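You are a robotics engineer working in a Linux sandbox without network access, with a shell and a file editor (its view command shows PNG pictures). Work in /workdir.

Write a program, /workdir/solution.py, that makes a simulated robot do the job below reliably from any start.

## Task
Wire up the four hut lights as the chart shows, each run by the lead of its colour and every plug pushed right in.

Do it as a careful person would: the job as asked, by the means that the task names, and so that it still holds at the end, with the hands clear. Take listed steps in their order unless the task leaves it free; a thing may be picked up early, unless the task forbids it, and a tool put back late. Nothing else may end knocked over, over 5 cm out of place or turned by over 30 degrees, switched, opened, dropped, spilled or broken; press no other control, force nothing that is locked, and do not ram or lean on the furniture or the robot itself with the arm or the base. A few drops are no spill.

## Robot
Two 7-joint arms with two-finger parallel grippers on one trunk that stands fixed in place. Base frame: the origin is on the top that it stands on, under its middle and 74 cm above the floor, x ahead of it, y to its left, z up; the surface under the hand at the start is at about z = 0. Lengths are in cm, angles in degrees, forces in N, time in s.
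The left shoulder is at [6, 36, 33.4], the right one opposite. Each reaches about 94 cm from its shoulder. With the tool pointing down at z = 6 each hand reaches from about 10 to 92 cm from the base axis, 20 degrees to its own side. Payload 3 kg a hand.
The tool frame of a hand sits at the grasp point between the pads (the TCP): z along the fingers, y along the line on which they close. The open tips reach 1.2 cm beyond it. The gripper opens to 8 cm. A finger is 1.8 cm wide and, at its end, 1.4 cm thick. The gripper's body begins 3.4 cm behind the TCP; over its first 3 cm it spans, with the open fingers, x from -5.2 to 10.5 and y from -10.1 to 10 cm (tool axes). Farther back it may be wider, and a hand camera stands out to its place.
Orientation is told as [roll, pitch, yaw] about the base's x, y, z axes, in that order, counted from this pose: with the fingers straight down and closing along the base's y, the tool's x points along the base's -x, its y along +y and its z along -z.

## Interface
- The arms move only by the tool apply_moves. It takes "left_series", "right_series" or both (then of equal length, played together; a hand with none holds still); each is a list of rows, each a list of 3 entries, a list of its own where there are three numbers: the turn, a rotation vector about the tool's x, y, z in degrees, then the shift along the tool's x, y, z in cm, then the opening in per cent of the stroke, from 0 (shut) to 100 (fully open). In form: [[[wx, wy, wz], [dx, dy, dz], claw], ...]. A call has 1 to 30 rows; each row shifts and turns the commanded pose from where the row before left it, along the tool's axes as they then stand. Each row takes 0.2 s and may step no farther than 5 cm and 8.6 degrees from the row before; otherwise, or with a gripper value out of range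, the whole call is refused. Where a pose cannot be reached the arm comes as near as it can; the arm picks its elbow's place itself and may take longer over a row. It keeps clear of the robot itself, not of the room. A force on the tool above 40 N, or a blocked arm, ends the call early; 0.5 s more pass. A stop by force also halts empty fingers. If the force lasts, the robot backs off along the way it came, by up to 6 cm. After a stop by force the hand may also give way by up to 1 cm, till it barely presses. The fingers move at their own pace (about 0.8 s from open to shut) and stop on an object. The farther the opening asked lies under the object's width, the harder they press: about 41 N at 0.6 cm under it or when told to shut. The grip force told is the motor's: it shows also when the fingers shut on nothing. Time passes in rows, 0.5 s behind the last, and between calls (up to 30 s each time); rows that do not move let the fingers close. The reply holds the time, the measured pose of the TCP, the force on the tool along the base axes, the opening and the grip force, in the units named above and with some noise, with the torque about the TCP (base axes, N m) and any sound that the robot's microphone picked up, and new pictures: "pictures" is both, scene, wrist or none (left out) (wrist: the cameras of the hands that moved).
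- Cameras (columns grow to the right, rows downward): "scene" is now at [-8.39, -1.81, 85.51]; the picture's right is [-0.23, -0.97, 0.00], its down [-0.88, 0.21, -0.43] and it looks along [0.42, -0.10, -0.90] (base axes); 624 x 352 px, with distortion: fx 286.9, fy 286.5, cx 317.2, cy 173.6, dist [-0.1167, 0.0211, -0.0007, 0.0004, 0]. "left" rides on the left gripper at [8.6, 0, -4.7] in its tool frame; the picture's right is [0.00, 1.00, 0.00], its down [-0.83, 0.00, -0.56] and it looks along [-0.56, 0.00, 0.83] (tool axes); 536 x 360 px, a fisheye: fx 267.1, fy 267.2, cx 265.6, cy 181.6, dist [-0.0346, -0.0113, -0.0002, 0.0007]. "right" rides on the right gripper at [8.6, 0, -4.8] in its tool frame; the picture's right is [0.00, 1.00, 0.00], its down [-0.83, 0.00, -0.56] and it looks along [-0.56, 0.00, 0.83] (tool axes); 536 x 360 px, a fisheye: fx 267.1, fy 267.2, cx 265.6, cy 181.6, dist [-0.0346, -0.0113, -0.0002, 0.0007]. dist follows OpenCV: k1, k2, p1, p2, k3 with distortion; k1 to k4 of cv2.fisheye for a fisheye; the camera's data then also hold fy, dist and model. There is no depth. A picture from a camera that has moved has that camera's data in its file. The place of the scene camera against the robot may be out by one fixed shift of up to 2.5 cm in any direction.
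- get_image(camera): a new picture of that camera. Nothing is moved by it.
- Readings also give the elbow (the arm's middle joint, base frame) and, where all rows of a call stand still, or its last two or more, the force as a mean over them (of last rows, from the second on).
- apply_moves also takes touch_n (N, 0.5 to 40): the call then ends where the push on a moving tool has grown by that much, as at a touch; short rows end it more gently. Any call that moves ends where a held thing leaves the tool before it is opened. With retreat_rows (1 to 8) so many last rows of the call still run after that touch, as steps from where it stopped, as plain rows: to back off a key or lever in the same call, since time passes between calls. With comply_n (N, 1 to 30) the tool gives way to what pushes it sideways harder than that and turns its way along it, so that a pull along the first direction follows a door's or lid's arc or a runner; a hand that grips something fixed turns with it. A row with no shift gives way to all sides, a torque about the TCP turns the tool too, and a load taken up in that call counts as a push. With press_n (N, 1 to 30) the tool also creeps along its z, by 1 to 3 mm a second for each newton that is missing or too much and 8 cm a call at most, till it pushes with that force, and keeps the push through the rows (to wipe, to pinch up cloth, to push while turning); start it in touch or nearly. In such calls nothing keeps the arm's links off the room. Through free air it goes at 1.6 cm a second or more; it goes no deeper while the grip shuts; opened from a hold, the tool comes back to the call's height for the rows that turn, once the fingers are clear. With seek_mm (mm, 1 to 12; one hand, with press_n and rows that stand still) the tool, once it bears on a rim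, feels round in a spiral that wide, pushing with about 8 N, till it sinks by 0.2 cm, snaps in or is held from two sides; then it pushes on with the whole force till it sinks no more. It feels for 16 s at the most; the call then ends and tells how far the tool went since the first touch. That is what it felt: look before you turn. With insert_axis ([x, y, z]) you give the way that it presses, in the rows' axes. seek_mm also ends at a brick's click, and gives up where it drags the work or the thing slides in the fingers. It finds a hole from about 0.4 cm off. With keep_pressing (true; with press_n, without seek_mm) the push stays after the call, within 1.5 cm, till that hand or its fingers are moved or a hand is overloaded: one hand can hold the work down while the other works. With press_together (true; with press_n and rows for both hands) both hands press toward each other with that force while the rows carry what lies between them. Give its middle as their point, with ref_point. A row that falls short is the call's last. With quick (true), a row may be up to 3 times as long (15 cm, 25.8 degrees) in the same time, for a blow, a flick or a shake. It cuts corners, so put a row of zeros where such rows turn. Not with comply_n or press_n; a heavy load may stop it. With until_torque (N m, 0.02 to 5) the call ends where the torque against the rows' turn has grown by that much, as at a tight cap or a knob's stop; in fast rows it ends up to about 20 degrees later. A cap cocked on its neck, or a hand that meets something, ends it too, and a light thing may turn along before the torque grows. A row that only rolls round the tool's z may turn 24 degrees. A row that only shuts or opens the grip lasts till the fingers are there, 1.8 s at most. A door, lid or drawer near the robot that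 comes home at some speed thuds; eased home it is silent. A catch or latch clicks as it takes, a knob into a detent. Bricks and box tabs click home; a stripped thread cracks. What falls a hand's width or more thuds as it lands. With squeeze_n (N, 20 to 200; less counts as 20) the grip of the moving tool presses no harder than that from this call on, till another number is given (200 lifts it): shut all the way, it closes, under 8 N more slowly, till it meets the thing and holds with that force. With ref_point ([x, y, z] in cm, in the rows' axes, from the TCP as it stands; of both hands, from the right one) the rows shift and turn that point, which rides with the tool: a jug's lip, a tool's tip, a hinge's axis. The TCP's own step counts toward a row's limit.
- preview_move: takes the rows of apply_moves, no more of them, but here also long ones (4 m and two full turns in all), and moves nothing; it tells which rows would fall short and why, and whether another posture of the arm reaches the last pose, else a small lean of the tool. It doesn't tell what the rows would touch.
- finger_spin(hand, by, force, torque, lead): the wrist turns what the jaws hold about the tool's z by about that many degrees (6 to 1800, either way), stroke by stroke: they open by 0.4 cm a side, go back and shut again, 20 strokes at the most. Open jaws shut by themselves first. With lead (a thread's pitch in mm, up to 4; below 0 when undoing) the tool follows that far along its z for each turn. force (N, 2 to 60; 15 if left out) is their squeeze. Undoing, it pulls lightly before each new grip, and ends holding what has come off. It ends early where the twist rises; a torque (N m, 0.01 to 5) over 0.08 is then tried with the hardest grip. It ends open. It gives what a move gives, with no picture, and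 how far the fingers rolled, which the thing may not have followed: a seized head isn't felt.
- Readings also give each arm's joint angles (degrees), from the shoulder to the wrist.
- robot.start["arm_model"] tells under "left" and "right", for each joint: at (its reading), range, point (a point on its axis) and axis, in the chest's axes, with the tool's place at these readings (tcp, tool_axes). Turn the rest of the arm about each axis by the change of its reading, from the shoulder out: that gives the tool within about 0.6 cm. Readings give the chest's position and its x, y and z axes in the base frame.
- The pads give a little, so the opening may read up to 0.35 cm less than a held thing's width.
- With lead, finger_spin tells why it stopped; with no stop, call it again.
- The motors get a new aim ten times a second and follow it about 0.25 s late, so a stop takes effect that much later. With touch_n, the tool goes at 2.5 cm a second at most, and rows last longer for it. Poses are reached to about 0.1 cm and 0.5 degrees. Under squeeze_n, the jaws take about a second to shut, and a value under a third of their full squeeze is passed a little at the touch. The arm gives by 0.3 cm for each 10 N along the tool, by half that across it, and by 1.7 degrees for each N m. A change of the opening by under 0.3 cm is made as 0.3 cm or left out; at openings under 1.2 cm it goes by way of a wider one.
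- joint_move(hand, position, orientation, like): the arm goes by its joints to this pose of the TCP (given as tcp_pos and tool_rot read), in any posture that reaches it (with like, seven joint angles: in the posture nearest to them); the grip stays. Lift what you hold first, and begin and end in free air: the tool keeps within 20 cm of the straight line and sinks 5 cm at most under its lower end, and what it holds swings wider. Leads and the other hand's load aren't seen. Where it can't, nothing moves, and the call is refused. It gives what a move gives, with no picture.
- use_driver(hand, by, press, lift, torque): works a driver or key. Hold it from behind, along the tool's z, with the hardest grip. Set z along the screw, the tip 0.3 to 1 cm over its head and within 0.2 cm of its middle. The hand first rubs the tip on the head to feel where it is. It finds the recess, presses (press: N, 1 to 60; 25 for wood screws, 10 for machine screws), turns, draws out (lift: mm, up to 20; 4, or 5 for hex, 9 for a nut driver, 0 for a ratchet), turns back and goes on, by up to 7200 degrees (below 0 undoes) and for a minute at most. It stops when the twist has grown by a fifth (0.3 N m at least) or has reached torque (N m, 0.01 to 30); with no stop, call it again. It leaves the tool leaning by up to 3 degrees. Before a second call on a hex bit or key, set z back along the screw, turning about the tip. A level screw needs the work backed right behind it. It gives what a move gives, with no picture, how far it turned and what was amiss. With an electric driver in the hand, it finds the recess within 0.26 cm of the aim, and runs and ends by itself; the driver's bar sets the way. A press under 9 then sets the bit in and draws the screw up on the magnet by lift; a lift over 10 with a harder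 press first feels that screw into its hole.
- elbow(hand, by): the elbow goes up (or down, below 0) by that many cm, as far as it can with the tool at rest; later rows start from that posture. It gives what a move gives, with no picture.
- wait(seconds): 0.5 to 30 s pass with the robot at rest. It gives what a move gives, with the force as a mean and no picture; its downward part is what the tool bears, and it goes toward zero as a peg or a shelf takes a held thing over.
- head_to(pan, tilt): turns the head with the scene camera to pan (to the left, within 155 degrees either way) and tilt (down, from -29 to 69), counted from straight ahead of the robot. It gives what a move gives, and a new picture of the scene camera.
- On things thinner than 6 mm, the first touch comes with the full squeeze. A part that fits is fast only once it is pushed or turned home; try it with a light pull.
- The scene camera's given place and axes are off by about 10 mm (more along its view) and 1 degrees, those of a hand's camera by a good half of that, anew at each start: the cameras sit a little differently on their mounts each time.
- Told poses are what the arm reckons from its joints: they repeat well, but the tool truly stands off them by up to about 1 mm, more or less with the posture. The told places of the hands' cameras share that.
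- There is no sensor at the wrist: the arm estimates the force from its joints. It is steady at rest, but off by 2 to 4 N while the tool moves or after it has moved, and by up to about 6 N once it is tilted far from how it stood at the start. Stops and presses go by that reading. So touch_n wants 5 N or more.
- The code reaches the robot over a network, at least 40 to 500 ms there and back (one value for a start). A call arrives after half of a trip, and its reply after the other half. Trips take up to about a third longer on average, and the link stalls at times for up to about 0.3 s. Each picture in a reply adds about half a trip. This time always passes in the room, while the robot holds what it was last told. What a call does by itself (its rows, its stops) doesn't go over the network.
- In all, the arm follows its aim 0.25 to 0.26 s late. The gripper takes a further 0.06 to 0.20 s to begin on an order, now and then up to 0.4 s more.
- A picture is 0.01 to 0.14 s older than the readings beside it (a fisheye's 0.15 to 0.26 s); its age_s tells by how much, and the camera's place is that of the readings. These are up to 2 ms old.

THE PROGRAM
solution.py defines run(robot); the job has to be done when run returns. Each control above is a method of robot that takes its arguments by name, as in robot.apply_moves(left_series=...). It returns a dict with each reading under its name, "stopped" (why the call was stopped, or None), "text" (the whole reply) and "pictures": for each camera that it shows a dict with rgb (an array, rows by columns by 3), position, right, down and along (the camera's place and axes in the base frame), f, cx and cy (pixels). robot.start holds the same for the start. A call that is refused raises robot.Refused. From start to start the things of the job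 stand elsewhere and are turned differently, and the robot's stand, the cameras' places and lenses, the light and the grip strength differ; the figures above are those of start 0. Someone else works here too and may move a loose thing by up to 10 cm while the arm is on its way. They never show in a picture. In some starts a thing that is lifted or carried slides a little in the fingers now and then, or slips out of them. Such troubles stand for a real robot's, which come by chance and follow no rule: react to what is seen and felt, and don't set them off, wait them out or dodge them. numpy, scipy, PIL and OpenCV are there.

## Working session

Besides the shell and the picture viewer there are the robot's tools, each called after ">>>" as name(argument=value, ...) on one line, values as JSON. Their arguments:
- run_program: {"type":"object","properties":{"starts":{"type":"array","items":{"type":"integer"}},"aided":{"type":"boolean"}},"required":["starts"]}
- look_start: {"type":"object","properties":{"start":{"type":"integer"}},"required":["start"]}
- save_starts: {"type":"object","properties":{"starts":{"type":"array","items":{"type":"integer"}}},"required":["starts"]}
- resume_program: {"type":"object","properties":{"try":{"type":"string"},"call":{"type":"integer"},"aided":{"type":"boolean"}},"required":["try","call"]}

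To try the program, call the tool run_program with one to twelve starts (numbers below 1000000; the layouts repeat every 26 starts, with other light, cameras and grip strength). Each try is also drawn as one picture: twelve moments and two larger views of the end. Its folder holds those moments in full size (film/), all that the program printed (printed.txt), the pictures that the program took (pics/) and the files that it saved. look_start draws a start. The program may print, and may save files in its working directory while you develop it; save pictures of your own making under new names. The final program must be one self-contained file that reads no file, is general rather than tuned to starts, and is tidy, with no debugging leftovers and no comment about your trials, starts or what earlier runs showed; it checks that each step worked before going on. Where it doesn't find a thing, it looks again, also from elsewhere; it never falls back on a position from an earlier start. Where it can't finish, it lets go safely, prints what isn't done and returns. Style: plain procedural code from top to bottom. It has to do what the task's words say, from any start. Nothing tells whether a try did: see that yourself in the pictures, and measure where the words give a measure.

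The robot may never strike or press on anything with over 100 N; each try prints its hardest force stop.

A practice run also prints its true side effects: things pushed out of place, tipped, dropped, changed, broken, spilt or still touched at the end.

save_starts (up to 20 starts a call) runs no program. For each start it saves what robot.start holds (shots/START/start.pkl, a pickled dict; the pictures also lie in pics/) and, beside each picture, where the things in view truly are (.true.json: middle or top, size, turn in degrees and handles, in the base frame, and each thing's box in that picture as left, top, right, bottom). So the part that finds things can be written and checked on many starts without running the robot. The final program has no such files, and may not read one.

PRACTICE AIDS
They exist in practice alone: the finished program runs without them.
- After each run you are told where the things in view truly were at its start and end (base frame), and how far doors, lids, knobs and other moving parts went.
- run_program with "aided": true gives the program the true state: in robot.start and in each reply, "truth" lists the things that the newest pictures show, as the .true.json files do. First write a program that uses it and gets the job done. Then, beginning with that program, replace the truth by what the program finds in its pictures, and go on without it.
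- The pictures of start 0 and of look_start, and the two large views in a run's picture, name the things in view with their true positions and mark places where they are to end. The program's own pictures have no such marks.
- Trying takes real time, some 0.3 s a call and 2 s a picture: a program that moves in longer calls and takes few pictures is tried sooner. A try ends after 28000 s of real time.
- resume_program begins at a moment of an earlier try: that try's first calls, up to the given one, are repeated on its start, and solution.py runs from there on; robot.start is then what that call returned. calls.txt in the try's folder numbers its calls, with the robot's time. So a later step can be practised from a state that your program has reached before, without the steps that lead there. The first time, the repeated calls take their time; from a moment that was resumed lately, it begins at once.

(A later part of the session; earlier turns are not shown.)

View /workdir/v/a.png

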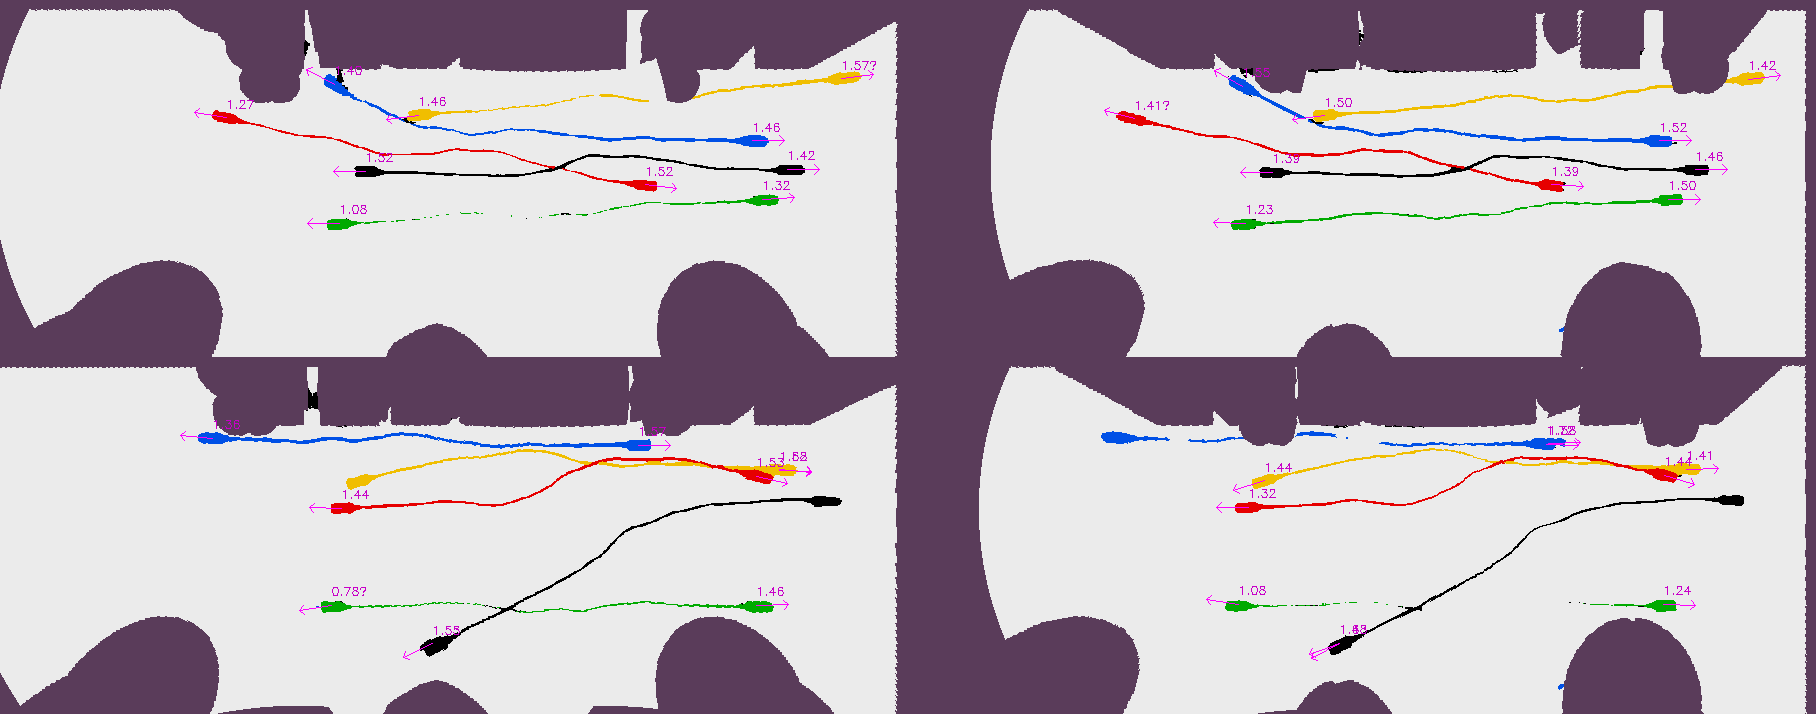

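```bash
cd /workdir && ls && wc -l src/* && cat mk.sh && cat src/p0_head.py src/p1_kin.py
```

```text
ba.py
cam.py
dry.py
e0_left.npy
e0_right.npy
ex.py
ex_ins.py
fake.py
feas.py
feas2.py
feas3.py
huts.py
ik.py
kin.py
lay.py
lib0.py
mk.sh
mont.py
pics
runs
shots
show.py
solution.py
src
start0
t1.py
t2.py
t3.py
t4.py
t5.py
v
vis.py
   21 src/dbg.py
   49 src/p0_head.py
  249 src/p1_kin.py
   84 src/p2_move.py
  114 src/p3_see.py
  103 src/p4_row.py
  157 src/p5_leads.py
  777 total
cat src/p[0-9]*.py src/dbg.py ${1:-ex.py} > solution.py
"""Wire up four hut lights: every lead's two plugs go into the sockets that the chart names.

Lengths are in cm, angles in degrees, forces in N, all in the robot's base frame.
"""
import cv2
import numpy as np
from scipy import ndimage
from scipy.linalg import block_diag
from scipy.optimize import least_squares
from scipy.sparse.csgraph import dijkstra
from scipy.spatial.transform import Rotation

HANDS = ("left", "right")
OTHER = {"left": "right", "right": "left"}
UP = np.array([0.0, 0.0, 1.0])

# A plug, measured along its axis from the middle of its barrel.
PLUG_RADIUS, BARREL_HALF, PIN_END, BOOT_END = 0.7, 1.3, 2.2, -2.3
CORD_LENGTH = 48.5

# The row of boxes, measured along its front from the dimmer's middle socket to the left.
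SOCKETS = {"red hut": 33.5, "yellow hut": 24.5, "cells": 15.5, "IN": 8.0, "1": 4.0, "2": 0.0, "3": -4.0, "4": -8.0,
           "green hut": -20.0, "blue hut": -30.0}
SOCKET_HEIGHT, SIDE_WALL = 2.6, -45.5

# What the program knows: filled in by run().
world = {}


class Setback(Exception):
    """A step did not work; the caller may try it in another way."""


def unit(v):
    return v / np.linalg.norm(v, axis=-1, keepdims=True)


def heading(yaw):
    return np.array([np.cos(np.radians(yaw)), np.sin(np.radians(yaw)), 0.0])


def yaw_of(v):
    return float(np.degrees(np.arctan2(v[1], v[0])))


def wrap(angle):
    return (angle + 180) % 360 - 180


# ---------------------------------------------------------------- arm geometry

TOOL_DOWN = np.diag([-1.0, 1.0, -1.0])
SHOULDER = {"left": np.array([6.0, 36.0, 33.4]), "right": np.array([6.0, -36.0, 33.4])}
JOINT_SIGN = {"left": np.array([-1.0, 1, -1, 1, -1, 1, -1]), "right": np.ones(7)}
JOINT_MIN = np.array([-164.0, -99, -164, 6, -164, -33, -209])
JOINT_MAX = np.array([164.0, 99, 164, 174, 164, 179, 119])
UPPER_ARM, FOREARM, WRIST = np.array([[8.25, 0, 31.6], [-8.25, 0, 38.4], [-8.8, 0, 20.7]])

# Balls that wrap the arm: link, x, y, z in that link's frame, radius.
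ARM_BALLS = np.array([
    (0, 0, 0, -33, 8.0), (0, 0, 0, -25, 7.0), (0, 0, 0, -16, 6.3), (0, 0, 0, -8, 6.5), (1, 0, -6, 0, 6.5),
    (1, 0, 6, 0, 6.5), (2, 0, 0, 8, 6.3), (2, 0, 0, 15, 6.3), (2, 0, 0, 22, 6.3), (2, 4, 3, 27, 6.3),
    (3, 0, -5.5, 0, 6.3), (3, 0, 5.5, 0, 6.3), (3, -4, -3, 4, 6.3), (4, 0, 0, -31, 6.2), (4, 0, 0, -26, 6.2),
    (4, 0, 0, -21, 6.2), (4, 0, 6, -17, 4.5), (4, 0, 8, -12, 3.8), (4, 0, 8, -7, 4.0), (4, 0, 8, 0, 5.2),
    (4, 0, 3, 0, 5.2), (5, 0, -1, 0, 5.3), (5, -8.8, 0, -4, 4.8), (5, -8.8, 0, 0, 4.8), (5, -8.8, 0, 6, 4.5),
    (6, 0, 5.5, -13, 3.3), (6, 0, -5.5, -13, 3.3)])
ARM_LINKS = ARM_BALLS[:, 0].astype(int)
FIXED_BALLS, WRIST_BALLS = 6, 18

# Balls that wrap the gripper's body, the block on its front and the camera at its back.
HAND_BALLS = np.array(
    [(x, y, -4.4, 1.0) for x in (-1.2, 1.2) for y in np.linspace(-9.1, 9.1, 13)]
    + [(0, y, z, 2.3) for y in np.linspace(-8, 8, 5) for z in (-6, -9)]
    + [(-4.9, y, z, 0.3) for y in (-1.4, 0, 1.4) for z in (-4.4, -5.8, -7.3)]
    + [(-3.6, 0, -5.8, 1.6), (8.8, 0, -6.0, 1.8), (5, 0, -7.5, 1.0)])


def hand_balls(gap):
    """The gripper's balls with its fingers open by gap."""
    finger = [(x, y, z, 0.3) for x in (-0.6, 0.6) for y in (0.3, 1.1) for z in (0.85, -0.6)] + [(0, 1.7, -2.5, 1.1)]
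    both = [(x, side * (y + gap / 2), z, r) for side in (-1, 1) for x, y, z, r in finger]
    return np.vstack([HAND_BALLS, both])


def tool_axes(yaw, tilt=0.0, roll=0.0):
    """Fingers down, the camera behind them as seen along yaw, the hand leaning back by tilt."""
    return Rotation.from_euler("ZXY", [yaw, roll, -tilt], degrees=True).as_matrix() @ TOOL_DOWN


def turn_about(axis, angles):
    """Rotation matrices about y (axis 1) or z (axis 2); angles in radians."""
    i, j = (axis + 1) % 3, (axis + 2) % 3
    m = np.zeros((len(angles), 3, 3))
    m[:, axis, axis] = 1
    m[:, i, i] = m[:, j, j] = np.cos(angles)
    m[:, j, i] = np.sin(angles)
    m[:, i, j] = -m[:, j, i]
    return m


def link_frames(hand, postures):
    """Axes and origins of the seven links for each posture; the last link is the tool."""
    angles = np.radians(np.atleast_2d(postures) * JOINT_SIGN[hand])
    axes = [turn_about(2, angles[:, 0])]
    for i in range(1, 7):
        axes.append(axes[-1] @ turn_about(1 if i % 2 else 2, angles[:, i]))
    shoulder = np.tile(SHOULDER[hand], (len(angles), 1))
    elbow = shoulder + axes[2] @ UPPER_ARM
    wrist = elbow + axes[3] @ FOREARM
    origins = [shoulder, shoulder, shoulder, elbow, wrist, wrist, wrist + axes[5] @ WRIST]
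    return np.stack(axes, 1), np.stack(origins, 1)


def postures_for(hand, position, axes, step=3.0):
    """All postures that put the tool at this pose, sampled over the last joint."""
    q7 = np.radians(np.arange(JOINT_MIN[6], JOINT_MAX[6], step)) * JOINT_SIGN[hand][6]
    link6 = axes @ turn_about(2, -q7)
    reach = position - link6 @ WRIST - SHOULDER[hand]
    upper, fore = np.linalg.norm(UPPER_ARM), np.linalg.norm(FOREARM)
    cos4 = ((reach ** 2).sum(1) - upper ** 2 - fore ** 2) / (2 * upper * fore)
    q4 = np.arccos(np.clip(cos4, -1, 1)) + np.arctan(UPPER_ARM[0] / UPPER_ARM[2]) - np.arctan(FOREARM[0] / FOREARM[2])
    in4, in6 = turn_about(1, -q4) @ UPPER_ARM + FOREARM, np.einsum("nji,nj->ni", link6, reach)
    sin5 = -in6[:, 1] / in4[:, 0]
    keep = np.tile(np.flatnonzero((abs(cos4) < 1) & (abs(sin5) < 1)), 2)
    q7, link6, q4, in4, in6, q5 = q7[keep], link6[keep], q4[keep], in4[keep], in6[keep], np.arcsin(sin5[keep])
    q5[len(keep) // 2:] = np.pi - q5[len(keep) // 2:]
    q6 = np.arctan2(in4[:, 0] * np.cos(q5), in4[:, 2]) - np.arctan2(in6[:, 0], in6[:, 2])
    m = link6 @ turn_about(1, -q6) @ turn_about(2, -q5) @ turn_about(1, -q4)
    q1, q3 = np.arctan2(m[:, 1, 2], m[:, 0, 2]), np.arctan2(m[:, 2, 1], -m[:, 2, 0])
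    q2 = np.arccos(np.clip(m[:, 2, 2], -1, 1))
    found = np.vstack([np.stack([q1, q2, q3, q4, q5, q6, q7], 1),
                       np.stack([q1 + np.pi, -q2, q3 + np.pi, q4, q5, q6, q7], 1)])
    found = (np.degrees(found) * JOINT_SIGN[hand] - JOINT_MIN) % 360 + JOINT_MIN
    return found[(found <= JOINT_MAX).all(1)]


def arm_balls(hand, postures, gap):
    """Middles (posture, ball, xyz) and radii of the balls of the arm and then of its gripper."""
    axes, origins = link_frames(hand, postures)
    gripper = hand_balls(gap)
    arm = origins[:, ARM_LINKS] + np.einsum("nbij,bj->nbi", axes[:, ARM_LINKS], ARM_BALLS[:, 1:4])
    tool = origins[:, 6, None] + gripper[:, :3] @ axes[:, 6].transpose(0, 2, 1)
    return np.concatenate([arm, tool], 1), np.concatenate([ARM_BALLS[:, 4], gripper[:, 3]])


# ---------------------------------------------------------------- room to move

# Balls that wrap the trunk: its foot, the plate on that, and the pole that leans back.
TRUNK_BALLS = np.array([(0, 0, 2, 6.5), (4, 0, 9.5, 4.0), (-5, 0, 9.5, 6.0)]
                       + [(-0.17 * (z - 10), 0, z, 3.5) for z in range(10, 90, 5)])
POSTS = np.vstack([TRUNK_BALLS] + [np.c_[SHOULDER[hand] + ARM_BALLS[:3, 1:4], ARM_BALLS[:3, 4]] for hand in HANDS])


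def block(middle, yaw, size):
    """An upright box as an obstacle."""
    return np.array([*middle, yaw, *np.asarray(size) / 2], float)


def box_distance(points, boxes):
    """Distance from each point to the nearest of these boxes; below zero inside."""
    offset = points[..., None, :] - boxes[:, :3]
    cos, sin = np.cos(np.radians(boxes[:, 3])), np.sin(np.radians(boxes[:, 3]))
    outside = abs(np.stack([offset[..., 0] * cos + offset[..., 1] * sin,
                            offset[..., 1] * cos - offset[..., 0] * sin, offset[..., 2]], -1)) - boxes[:, 4:]
    return (np.linalg.norm(np.maximum(outside, 0), axis=-1) + np.minimum(outside.max(-1), 0)).min(-1)


def ball_distance(middles, radii, others, other_radii):
    """For each posture, the least gap between two sets of balls."""
    square = ((middles ** 2).sum(-1)[..., None] + (others ** 2).sum(-1)[..., None, :]
              - 2 * middles @ np.swapaxes(others, -1, -2))
    return (np.sqrt(np.maximum(square, 0)) - radii[:, None] - other_radii).min((-1, -2))


def hand_room(position, axes, gap, things=()):
    """How far the gripper at this pose stays off the row, the walls, the robot's fixed parts and these things."""
    balls = hand_balls(gap)
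    middles, radii = position + balls[:, :3] @ axes.T, balls[:, 3]
    return min((box_distance(middles, np.vstack([world["blocks"], *things])) - radii).min(),
               ball_distance(middles, radii, POSTS[:, :3], POSTS[:, 3]) - 1.5)


def clearances(hand, postures, gap, other_posture=None):
    """For each posture the gaps left: gripper to the room and the table, then the arm's with their margins."""
    postures = np.atleast_2d(postures)
    middles, radii = arm_balls(hand, postures, gap)
    other, other_radii = arm_balls(OTHER[hand], joints(OTHER[hand]) if other_posture is None else other_posture, 8.0)
    count = len(ARM_BALLS)
    room = box_distance(middles[:, FIXED_BALLS:], world["blocks"]) - radii[FIXED_BALLS:]
    far, far_radii = middles[:, WRIST_BALLS:], radii[WRIST_BALLS:]
    return np.stack([
        room[:, count - FIXED_BALLS:].min(1),
        (middles[:, count:, 2] - radii[count:]).min(1),
        room[:, :count - FIXED_BALLS].min(1) - 2.0,
        ball_distance(middles, radii, TRUNK_BALLS[:, :3], TRUNK_BALLS[:, 3]) - 1.5,
        ball_distance(far, far_radii, middles[:, :FIXED_BALLS + 2], radii[:FIXED_BALLS + 2]) - 1.0,
        ball_distance(middles[:, FIXED_BALLS:], radii[FIXED_BALLS:], other[0], other_radii) - 2.0,
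        (np.minimum(postures - JOINT_MIN, JOINT_MAX - postures).min(1) - 1.5) / 2.5], 1)


def good_postures(hand, poses, gap, other_posture=None):
    """Postures at the first pose that also serve the later ones, each with a cost that grows near obstacles."""
    start = last = postures_for(hand, *poses[0])
    cost = np.zeros(len(start))
    for k, pose in enumerate(poses):
        if k and len(start):
            there = postures_for(hand, *pose)
            if not len(there):
                return start[:0], cost[:0]
            apart = np.linalg.norm(last[:, None] - there, axis=-1)
            keep = apart.min(1) < 25 + 6 * np.linalg.norm(pose[0] - poses[k - 1][0])
            start, cost, last = start[keep], cost[keep], there[apart.argmin(1)[keep]]
        if not len(start):
            break
        gaps = clearances(hand, last, gap, other_posture)[:, 2:]
        keep = gaps.min(1) > 0
        start, cost, last = start[keep], np.maximum(cost, np.exp(-gaps / 2).sum(1))[keep], last[keep]
    return start, cost + np.maximum(abs(start[:, 2]) - 50, 0) / 80


def bend_path(hand, path, line, gap, margins):
    """Bend a path between its ends, so that it is short, clear and (with line) has the tool on that line."""
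    count = len(path) - 2

    def misfit(postures):
        parts = [np.maximum(margins - clearances(hand, postures.reshape(-1, 7), gap), 0).reshape(8, count, -1) * 2]
        if line is not None:
            parts.append(link_frames(hand, postures.reshape(-1, 7))[1][:, 6].reshape(8, count, 3) - line)
        return np.concatenate(parts, -1)

    path, pull = path.copy(), 0.02
    chain = pull * np.kron(2 * np.eye(count) - np.eye(count, k=1) - np.eye(count, k=-1), np.eye(7))
    for _ in range(14):
        tries = misfit(path[1:-1] + np.vstack([np.zeros(7), np.eye(7) * 0.2])[:, None])
        if abs(tries[0]).max() < 1.0:
            break
        slope = ((tries[1:] - tries[0]) / 0.2).transpose(1, 0, 2)
        normal = block_diag(*(slope @ slope.transpose(0, 2, 1) + 0.01 * np.eye(7))) + chain
        downhill = (slope @ tries[0][..., None])[..., 0] - pull * np.diff(path, 2, axis=0)
        step = np.linalg.solve(normal, downhill.ravel()).reshape(count, 7)
        path[1:-1] = np.clip(path[1:-1] - step / max(1, abs(step).max() / 12), JOINT_MIN + 1, JOINT_MAX - 1)
    return path


def plan_path(hand, start, goal, gap, carrying, detour=None):
    """Corner postures of a clear way from start to goal, or None. A carried thing goes in a straight line."""
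    corners = np.array([start, goal] if detour is None else [start, detour, goal])
    ends = link_frames(hand, corners[[0, -1]])[1][:, 6]
    along = np.r_[0, np.cumsum(abs(np.diff(corners, axis=0)).max(1) + 1e-6)]
    share = np.linspace(0, 1, int(max(along[-1] / 12, np.linalg.norm(ends[1] - ends[0]) / 4)) + 3)
    path = np.stack([np.interp(share * along[-1], along, corners[:, j]) for j in range(7)], 1)
    line = ends[0] + share[1:-1, None] * (ends[1] - ends[0]) if carrying else None
    least = np.minimum([1.0, 2.5, 0, 0, 0, 0, -0.5], clearances(hand, corners[[0, -1]], gap).min(0) - 0.3)
    path = bend_path(hand, path, line, gap, least + [1.5, 1.0, 1.5, 1.5, 1.0, 2.0, 1.0])

    def straight(i, j):
        parts = np.linspace(0, 1, int(abs(path[j] - path[i]).max() / 3) + 3)[:, None]
        between = path[i] + parts * (path[j] - path[i])
        tool = link_frames(hand, between)[1][:, 6]
        chord = ends if carrying else tool[[0, -1]]
        way = chord[1] - chord[0]
        stray = tool - chord[0] - np.clip((tool - chord[0]) @ way / (way @ way + 1e-6), 0, 1)[:, None] * way
        return (np.linalg.norm(stray, axis=1).max() < (2.5 if carrying else 12)
                and tool[:, 2].min() > min(tool[0, 2], tool[-1, 2]) - 3
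                and (clearances(hand, between, gap) > least).all())

    route, i = [], 0
    while i < len(path) - 1:
        if not straight(i, i + 1):
            return None
        j = i + 1
        while j < len(path) - 1 and straight(i, j + 1):
            j += 1
        route.append(path[j])
        i = j
    return route


def plan_travel(hand, start, goals, costs, gap, carrying):
    """A route to one of the goal postures, the cheapest and nearest first; None if there is none."""
    order = np.argsort(costs + np.linalg.norm(goals - start, axis=1) / 250)
    picks = []
    for i in order:
        if len(picks) < 5 and all(abs(goals[i] - goals[j]).max() > 25 for j in picks):
            picks.append(i)
    chance = np.random.default_rng(0)
    for spread in (0, 0.3, 0.6, 0.6, 1.0, 1.0):
        for i in picks:
            detour = None
            if spread:
                detour = (start + goals[i]) / 2 + spread * chance.normal(0, 1, 7) * [30, 20, 30, 15, 50, 40, 50]
                detour = np.clip(detour + spread * np.array([0, -20, 0, -20, 0, 30, 0]), JOINT_MIN + 8, JOINT_MAX - 8)
            route = plan_path(hand, start, goals[i], gap, carrying, detour)
            if route:
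                return route
    return None
```

```bash
cd /workdir && cat src/p2_move.py src/p3_see.py src/p4_row.py
```

```text
# ---------------------------------------------------------------- moving

def note(reply):
    """Keep the readings of a reply."""
    if "left_tcp_pos" in reply:
        world["reading"] = reply
    return reply


def reading(hand, name):
    return np.array(world["reading"][f"{hand}_{name}"], float)


def joints(hand):
    return reading(hand, "joint angles")


def finger_gap(hand):
    return float(reading(hand, "finger_gap"))


def tool_pose(hand):
    axes = Rotation.from_euler("xyz", reading(hand, "tool_rot"), degrees=True).as_matrix() @ TOOL_DOWN
    return reading(hand, "tcp_pos"), axes


def play(robot, hand, rows, **options):
    """Play rows of (turn, shift) with the opening that this hand was last given."""
    series = [[[float(v) for v in turn], [float(v) for v in shift], world["opening"][hand]] for turn, shift in rows]
    return note(robot.apply_moves(**{f"{hand}_series": series}, **options))


def set_fingers(robot, hand, gap):
    world["opening"][hand] = float(np.clip(gap / 0.08, 0, 100))
    play(robot, hand, [(np.zeros(3), np.zeros(3))])


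def glide(robot, hand, position, axes=None, step=2.0, **options):
    """Move the tool in a straight line; tells whether it got there."""
    start, now = tool_pose(hand)
    turn = Rotation.from_matrix(now.T @ (now if axes is None else axes)).as_rotvec(degrees=True)
    count = int(min(30, max(np.linalg.norm(position - start) / step, np.linalg.norm(turn) / 6) + 1))
    rows = []
    for _ in range(count):
        rows.append((turn / count, now.T @ (position - start) / count))
        now = now @ Rotation.from_rotvec(turn / count, degrees=True).as_matrix()
    reply = play(robot, hand, rows, **options)
    return not reply["stopped"] and np.linalg.norm(tool_pose(hand)[0] - position) < 0.5


def follow(robot, hand, route):
    """Take the arm through the postures of a route; tells whether it got through."""
    for posture in route:
        axes, origins = link_frames(hand, posture)
        angles = Rotation.from_matrix(axes[0, 6] @ TOOL_DOWN).as_euler("xyz", degrees=True)
        try:
            reply = note(robot.joint_move(hand=hand, position=origins[0, 6].tolist(), orientation=angles.tolist(),
                                          like=posture.tolist()))
        except robot.Refused as why:
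            print("DBG refused", hand, posture.round(), clearances(hand, posture, 2).round(1), why)
            return False
        if reply["stopped"] or abs(joints(hand) - posture).max() > 15:
            print("DBG follow", hand, posture.round(), joints(hand), reply["stopped"])
            return False
    return True


def travel(robot, hand, goals, costs, carrying=False):
    """Take the arm through free air to one of the goal postures."""
    for _ in range(4):
        route = plan_travel(hand, joints(hand), goals, costs, finger_gap(hand), carrying) if len(goals) else None
        if not route:
            break
        if follow(robot, hand, route):
            return
        costs = costs + 2.0 * (abs(goals - route[-1]).max(1) < 25)
    raise Setback(f"the {hand} arm found no way")


def go(robot, hand, poses, carrying=False):
    """Travel to the first of these tool poses, in a posture that also serves the others."""
    travel(robot, hand, *good_postures(hand, poses, finger_gap(hand)), carrying)




# ---------------------------------------------------------------- cameras

CAMERA_PLACE, CAMERA_SLANT = np.array([8.6, 0.0, -4.75]), 34.3
HUES = {"red": 0.0, "yellow": 48.0, "green": 140.0, "blue": 215.0}


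def camera_view(picture, error=np.zeros(6)):
    """A picture with its camera shifted and turned by the error of its mount."""
    axes = np.array([picture["right"], picture["down"], picture["along"]], float)
    return dict(picture, place=picture["position"] + error[:3] @ axes,
                axes=Rotation.from_rotvec(error[3:], degrees=True).as_matrix() @ axes)


def take_view(robot, hand):
    """A new picture; the arm rests a moment first, as a picture is older than the pose told with it."""
    note(robot.wait(seconds=0.5))
    picture = note(robot.get_image(camera=hand))["pictures"][hand]
    return camera_view(dict(picture, tool=(*tool_pose(hand), finger_gap(hand))), world["mount"][hand])


def lens(view, off_axis):
    """How far from the picture's middle, in focal lengths, a ray at this angle (radians) lands."""
    k = view["dist"]
    if view["model"] == "fisheye":
        return off_axis * np.polyval([k[3], k[2], k[1], k[0], 1], off_axis ** 2)
    slope = np.tan(np.minimum(off_axis, 1.2))
    return slope * np.polyval([k[4], k[1], k[0], 1], slope ** 2)


def to_pixels(view, points):
    local = (points - view["place"]) @ view["axes"].T
    across = np.hypot(local[..., 0], local[..., 1]) + 1e-9
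    scale = lens(view, np.minimum(np.arctan2(across, local[..., 2]), 1.6)) / across
    return local[..., :2] * scale[..., None] * [view["f"], view["fy"]] + [view["cx"], view["cy"]]


def to_rays(view, pixels):
    flat = (pixels - np.array([view["cx"], view["cy"]])) / [view["f"], view["fy"]]
    radius = np.linalg.norm(flat, axis=-1, keepdims=True) + 1e-9
    angles = np.linspace(0, 1.5, 600)
    angle = np.interp(radius, lens(view, angles), angles)
    return np.concatenate([flat / radius * np.sin(angle), np.cos(angle)], -1) @ view["axes"]


def sample(view, points, image=None, outside=0):
    """What the picture (or an image made from it) shows at a grid of points."""
    pixels = to_pixels(view, points).astype(np.float32)
    return cv2.remap(view["rgb"] if image is None else image, pixels[..., 0], pixels[..., 1], cv2.INTER_LINEAR,
                     borderValue=outside)


def level_grid(xs, ys, z):
    return np.stack(np.broadcast_arrays(xs[:, None], ys, z), -1)


def looking_pose(target, yaw, slant, distance):
    """The tool pose from which the hand's camera looks at target along yaw, slant degrees off straight down."""
    axes = tool_axes(yaw, slant - CAMERA_SLANT)
    sight = heading(yaw) * np.sin(np.radians(slant)) - UP * np.cos(np.radians(slant))
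    return target - distance * sight - axes @ CAMERA_PLACE, axes


def look_at(robot, hand, target, yaw, slant, distance, leeway=1.0):
    """Take a picture of target from about this direction, wherever the arm is at ease."""
    goals, costs = [], []
    for turn, tip, farther in ((0, 0, 0), (12, 0, 0), (-12, 0, 0), (0, -12, 2), (25, -6, 2), (-25, -6, 2),
                               (0, -20, 5), (45, -10, 3), (-45, -10, 3)):
        pose = looking_pose(target, yaw + turn * leeway, slant + tip * (slant > 15), distance + farther)
        if hand_room(*pose, finger_gap(hand)) > 3:
            postures, cost = good_postures(hand, [pose], finger_gap(hand))
            goals.append(postures)
            costs.append(cost + abs(turn) / 100 + abs(tip) / 60)
            if len(cost) and cost.min() < 0.2:
                break
    if not goals:
        raise Setback("no room to look")
    travel(robot, hand, np.vstack(goals), np.concatenate(costs))
    return take_view(robot, hand)


def mount_error(views):
    """The shift and turn of a hand's camera that make rays to the same features in several views meet."""
    sift, found = cv2.SIFT_create(1500, contrastThreshold=0.02, enable_precise_upscale=True), []
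    for view in views:
        grey = cv2.resize(cv2.cvtColor(view["rgb"], cv2.COLOR_RGB2GRAY), None, fx=2, fy=2, interpolation=cv2.INTER_CUBIC)
        points, looks = sift.detectAndCompute(grey, None)
        pixels = np.array([point.pt for point in points]) / 2 - 0.25
        found.append((to_rays(dict(view, axes=np.eye(3)), pixels), looks))
    pairs = []
    for i in range(len(views)):
        for j in range(i):
            for best, second in cv2.BFMatcher().knnMatch(found[i][1], found[j][1], k=2):
                one, two = found[i][0][best.queryIdx], found[j][0][best.trainIdx]
                if best.distance < 0.72 * second.distance and np.linalg.norm(one - two) > 0.012:
                    pairs.append((i, j, *one, *two))
    pairs = np.array(pairs).reshape(-1, 8)

    def misses(error, pairs):
        cameras = [camera_view(view, error) for view in views]
        places, axes = np.array([c["place"] for c in cameras]), np.array([c["axes"] for c in cameras])
        i, j = pairs[:, :2].astype(int).T
        one, two = np.einsum("ni,nij->nj", pairs[:, 2:5], axes[i]), np.einsum("ni,nij->nj", pairs[:, 5:], axes[j])
        across = np.cross(one, places[j] - places[i]), np.cross(two, places[j] - places[i])
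        pixels = views[0]["f"] * (across[0] * two).sum(1) / np.sqrt((across[0] ** 2 + across[1] ** 2).sum(1) + 1e-9)
        return np.r_[pixels, 0.5 * error]

    error = np.zeros(6)
    for limit, scale in ((14, 3.0), (5, 1.0), (2, 0.4)):
        near = pairs[abs(misses(error, pairs)[:-6]) < limit]
        error = least_squares(misses, error, loss="cauchy", f_scale=scale, args=(near,)).x
    print("DBG mount", error.round(2), len(near), np.median(abs(misses(error, near))).round(2))
    return error if (abs(misses(error, near)) < 0.8).sum() > 80 and abs(error).max() < 3 else None


# ---------------------------------------------------------------- the row of boxes

def on_row(behind, along, z=0.0):
    """A point given from the foot of the dimmer's front: behind that front, along the row to the left, and up."""
    origin, yaw = world["row"]
    return origin + behind * heading(yaw) + along * heading(yaw + 90) + z * UP


def row_coordinates(points):
    origin, yaw = world["row"]
    return (points - origin) @ heading(yaw), (points - origin) @ heading(yaw + 90)


def at_socket(name, before=0.0):
    return on_row(-before, SOCKETS[name], SOCKET_HEIGHT)


def set_row(origin, yaw, doubt):
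    """Place the row, and with it the chart behind it, the shelf above that and the walls."""
    def box(front, back, along, width, low, high):
        size = np.array([back - front, width, high - low]) + 2 * doubt
        return block(on_row((front + back) / 2, along, (low + high) / 2), yaw, size)

    world["row"] = origin, yaw
    huts = [along for name, along in SOCKETS.items() if name.endswith("hut")]
    world["boxes"] = np.array([box(0, 6.5, 0, 20, -4, 5.4), box(0, 6.5, SOCKETS["cells"], 6.4, -4, 4)]
                              + [box(0, 6.5, along, 6.4, -4, 4) for along in huts]
                              + [box(0.3, 6.3, along, 7.2, 4, 11.4) for along in huts])
    room = [box(7, 99, 0, 400, -50, 13), box(12, 99, 0, 400, -50, 27), box(8, 99, 0, 400, 62, 200),
            box(32, 99, 0, 400, -50, 200), box(-200, 99, SIDE_WALL - 50, 100, -50, 200)]
    world["blocks"] = np.vstack([world["boxes"], room])


def spot_row(view):
    """Place the row roughly, by the huts' roofs in a picture of the scene camera; tells whether all four showed."""
    xs, ys = np.arange(15, 70, 0.4), np.arange(-75, 55, 0.4)
    top = sample(view, level_grid(xs, ys, 9.0)).astype(np.float32)
    white = np.median(top[top.any(-1)], axis=0)
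    hue, strength, bright = cv2.split(cv2.cvtColor(top / white, cv2.COLOR_RGB2HSV))
    roofs = []
    for wanted in HUES.values():
        roof = (abs(wrap(hue - wanted)) < 25) & (strength > 0.4) & (bright > 0.1)
        share = cv2.GaussianBlur(np.float32(roof), (0, 0), 6)
        i, j = np.unravel_index(share.argmax(), share.shape)
        roofs.append((xs[i], ys[j], 0.0))
    origin, yaw, misses = lay_row([SOCKETS[f"{colour} hut"] for colour in HUES], np.array(roofs))
    if misses.max() < 2.5:
        set_row(origin - 3.3 * heading(yaw), yaw, 2.0)
    return misses.max() < 2.5


def lay_row(alongs, places, weights=None):
    """Origin and yaw of the row that has these points at these distances along it, and how far each is off."""
    alongs = np.array(alongs)
    yaw = yaw_of(np.polyfit(alongs, places, 1, w=weights)[0]) - 90
    origins = (places - alongs[:, None] * heading(yaw + 90)) * [1, 1, 0]
    origin = np.average(origins, axis=0, weights=weights)
    return origin, yaw, np.linalg.norm(origins - origin, axis=1)


def socket_strength(view, places):
    """How much the picture at each place differs from a small upright ring around it."""
    tones = np.log(view["rgb"].astype(np.float32) + 12)

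    def around(radius, count):
        return np.array([sample(view, places + radius * np.array([0, np.cos(a), np.sin(a)]), tones, (np.nan,) * 3)
                         for a in np.arange(count) * 2 * np.pi / count])

    steps = around(0.65, 8) - around(0.15, 4).mean(0)
    return np.nan_to_num(np.sort((steps * unit(steps.mean(0) + 1e-6)).sum(-1), axis=0)[1])


def find_sockets(views):
    """Place the row exactly, by its sockets in several views; tells whether they showed."""
    step, (origin, yaw), alongs = 0.06, world["row"], np.array(list(SOCKETS.values()))
    xs, ys = origin[0] + np.arange(-6, 6, step), origin[1] + np.arange(-37, 41, step)
    grid = level_grid(xs, ys, SOCKET_HEIGHT)
    weights = np.array([(np.maximum((grid - v["place"])[..., 0], 1) / ((grid - v["place"]) ** 2).sum(-1)) ** 4
                        for v in views])
    strength = (np.array([socket_strength(view, grid) for view in views]) * weights).sum(0) / weights.sum(0)
    strength = cv2.GaussianBlur(np.float32(strength), (0, 0), 1.5)
    wide = np.sqrt(ndimage.maximum_filter(np.maximum(strength, 0), 5))
    best = 0, None
    for turn in np.arange(-4, 4, 0.2):
        cells = np.int32((origin + alongs[:, None] * heading(yaw + turn + 90) - grid[0, 0])[:, :2] / step)
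        shifts = np.mgrid[-75:76:2, -90:91:2].reshape(2, -1).T
        tries = np.clip(cells + shifts[:, None], 6, np.array(wide.shape) - 7)
        score = wide[tries[..., 0], tries[..., 1]].sum(1)
        best = max(best, (score.max(), tries[score.argmax()]), key=lambda pair: pair[0])
    places, peaks = [], []
    for i, j in best[1]:
        patch = strength[i - 6:i + 7, j - 6:j + 7]
        crest = np.maximum(patch - 0.6 * patch.max(), 0) + 1e-9
        places.append(np.average(grid[i - 6:i + 7, j - 6:j + 7].reshape(-1, 3), axis=0, weights=crest.ravel()))
        peaks.append(np.clip(patch.max(), 0.01, 0.5))
    origin, yaw, misses = lay_row(alongs, np.array(places), np.array(peaks))
    print("DBG row", origin.round(2), round(yaw, 2), np.round(peaks, 2), misses.round(2))
    found = ((np.array(peaks) > 0.15) & (misses < 0.3)).sum() >= 6
    if found:
        set_row(origin, yaw, 0.0)
    return found
```

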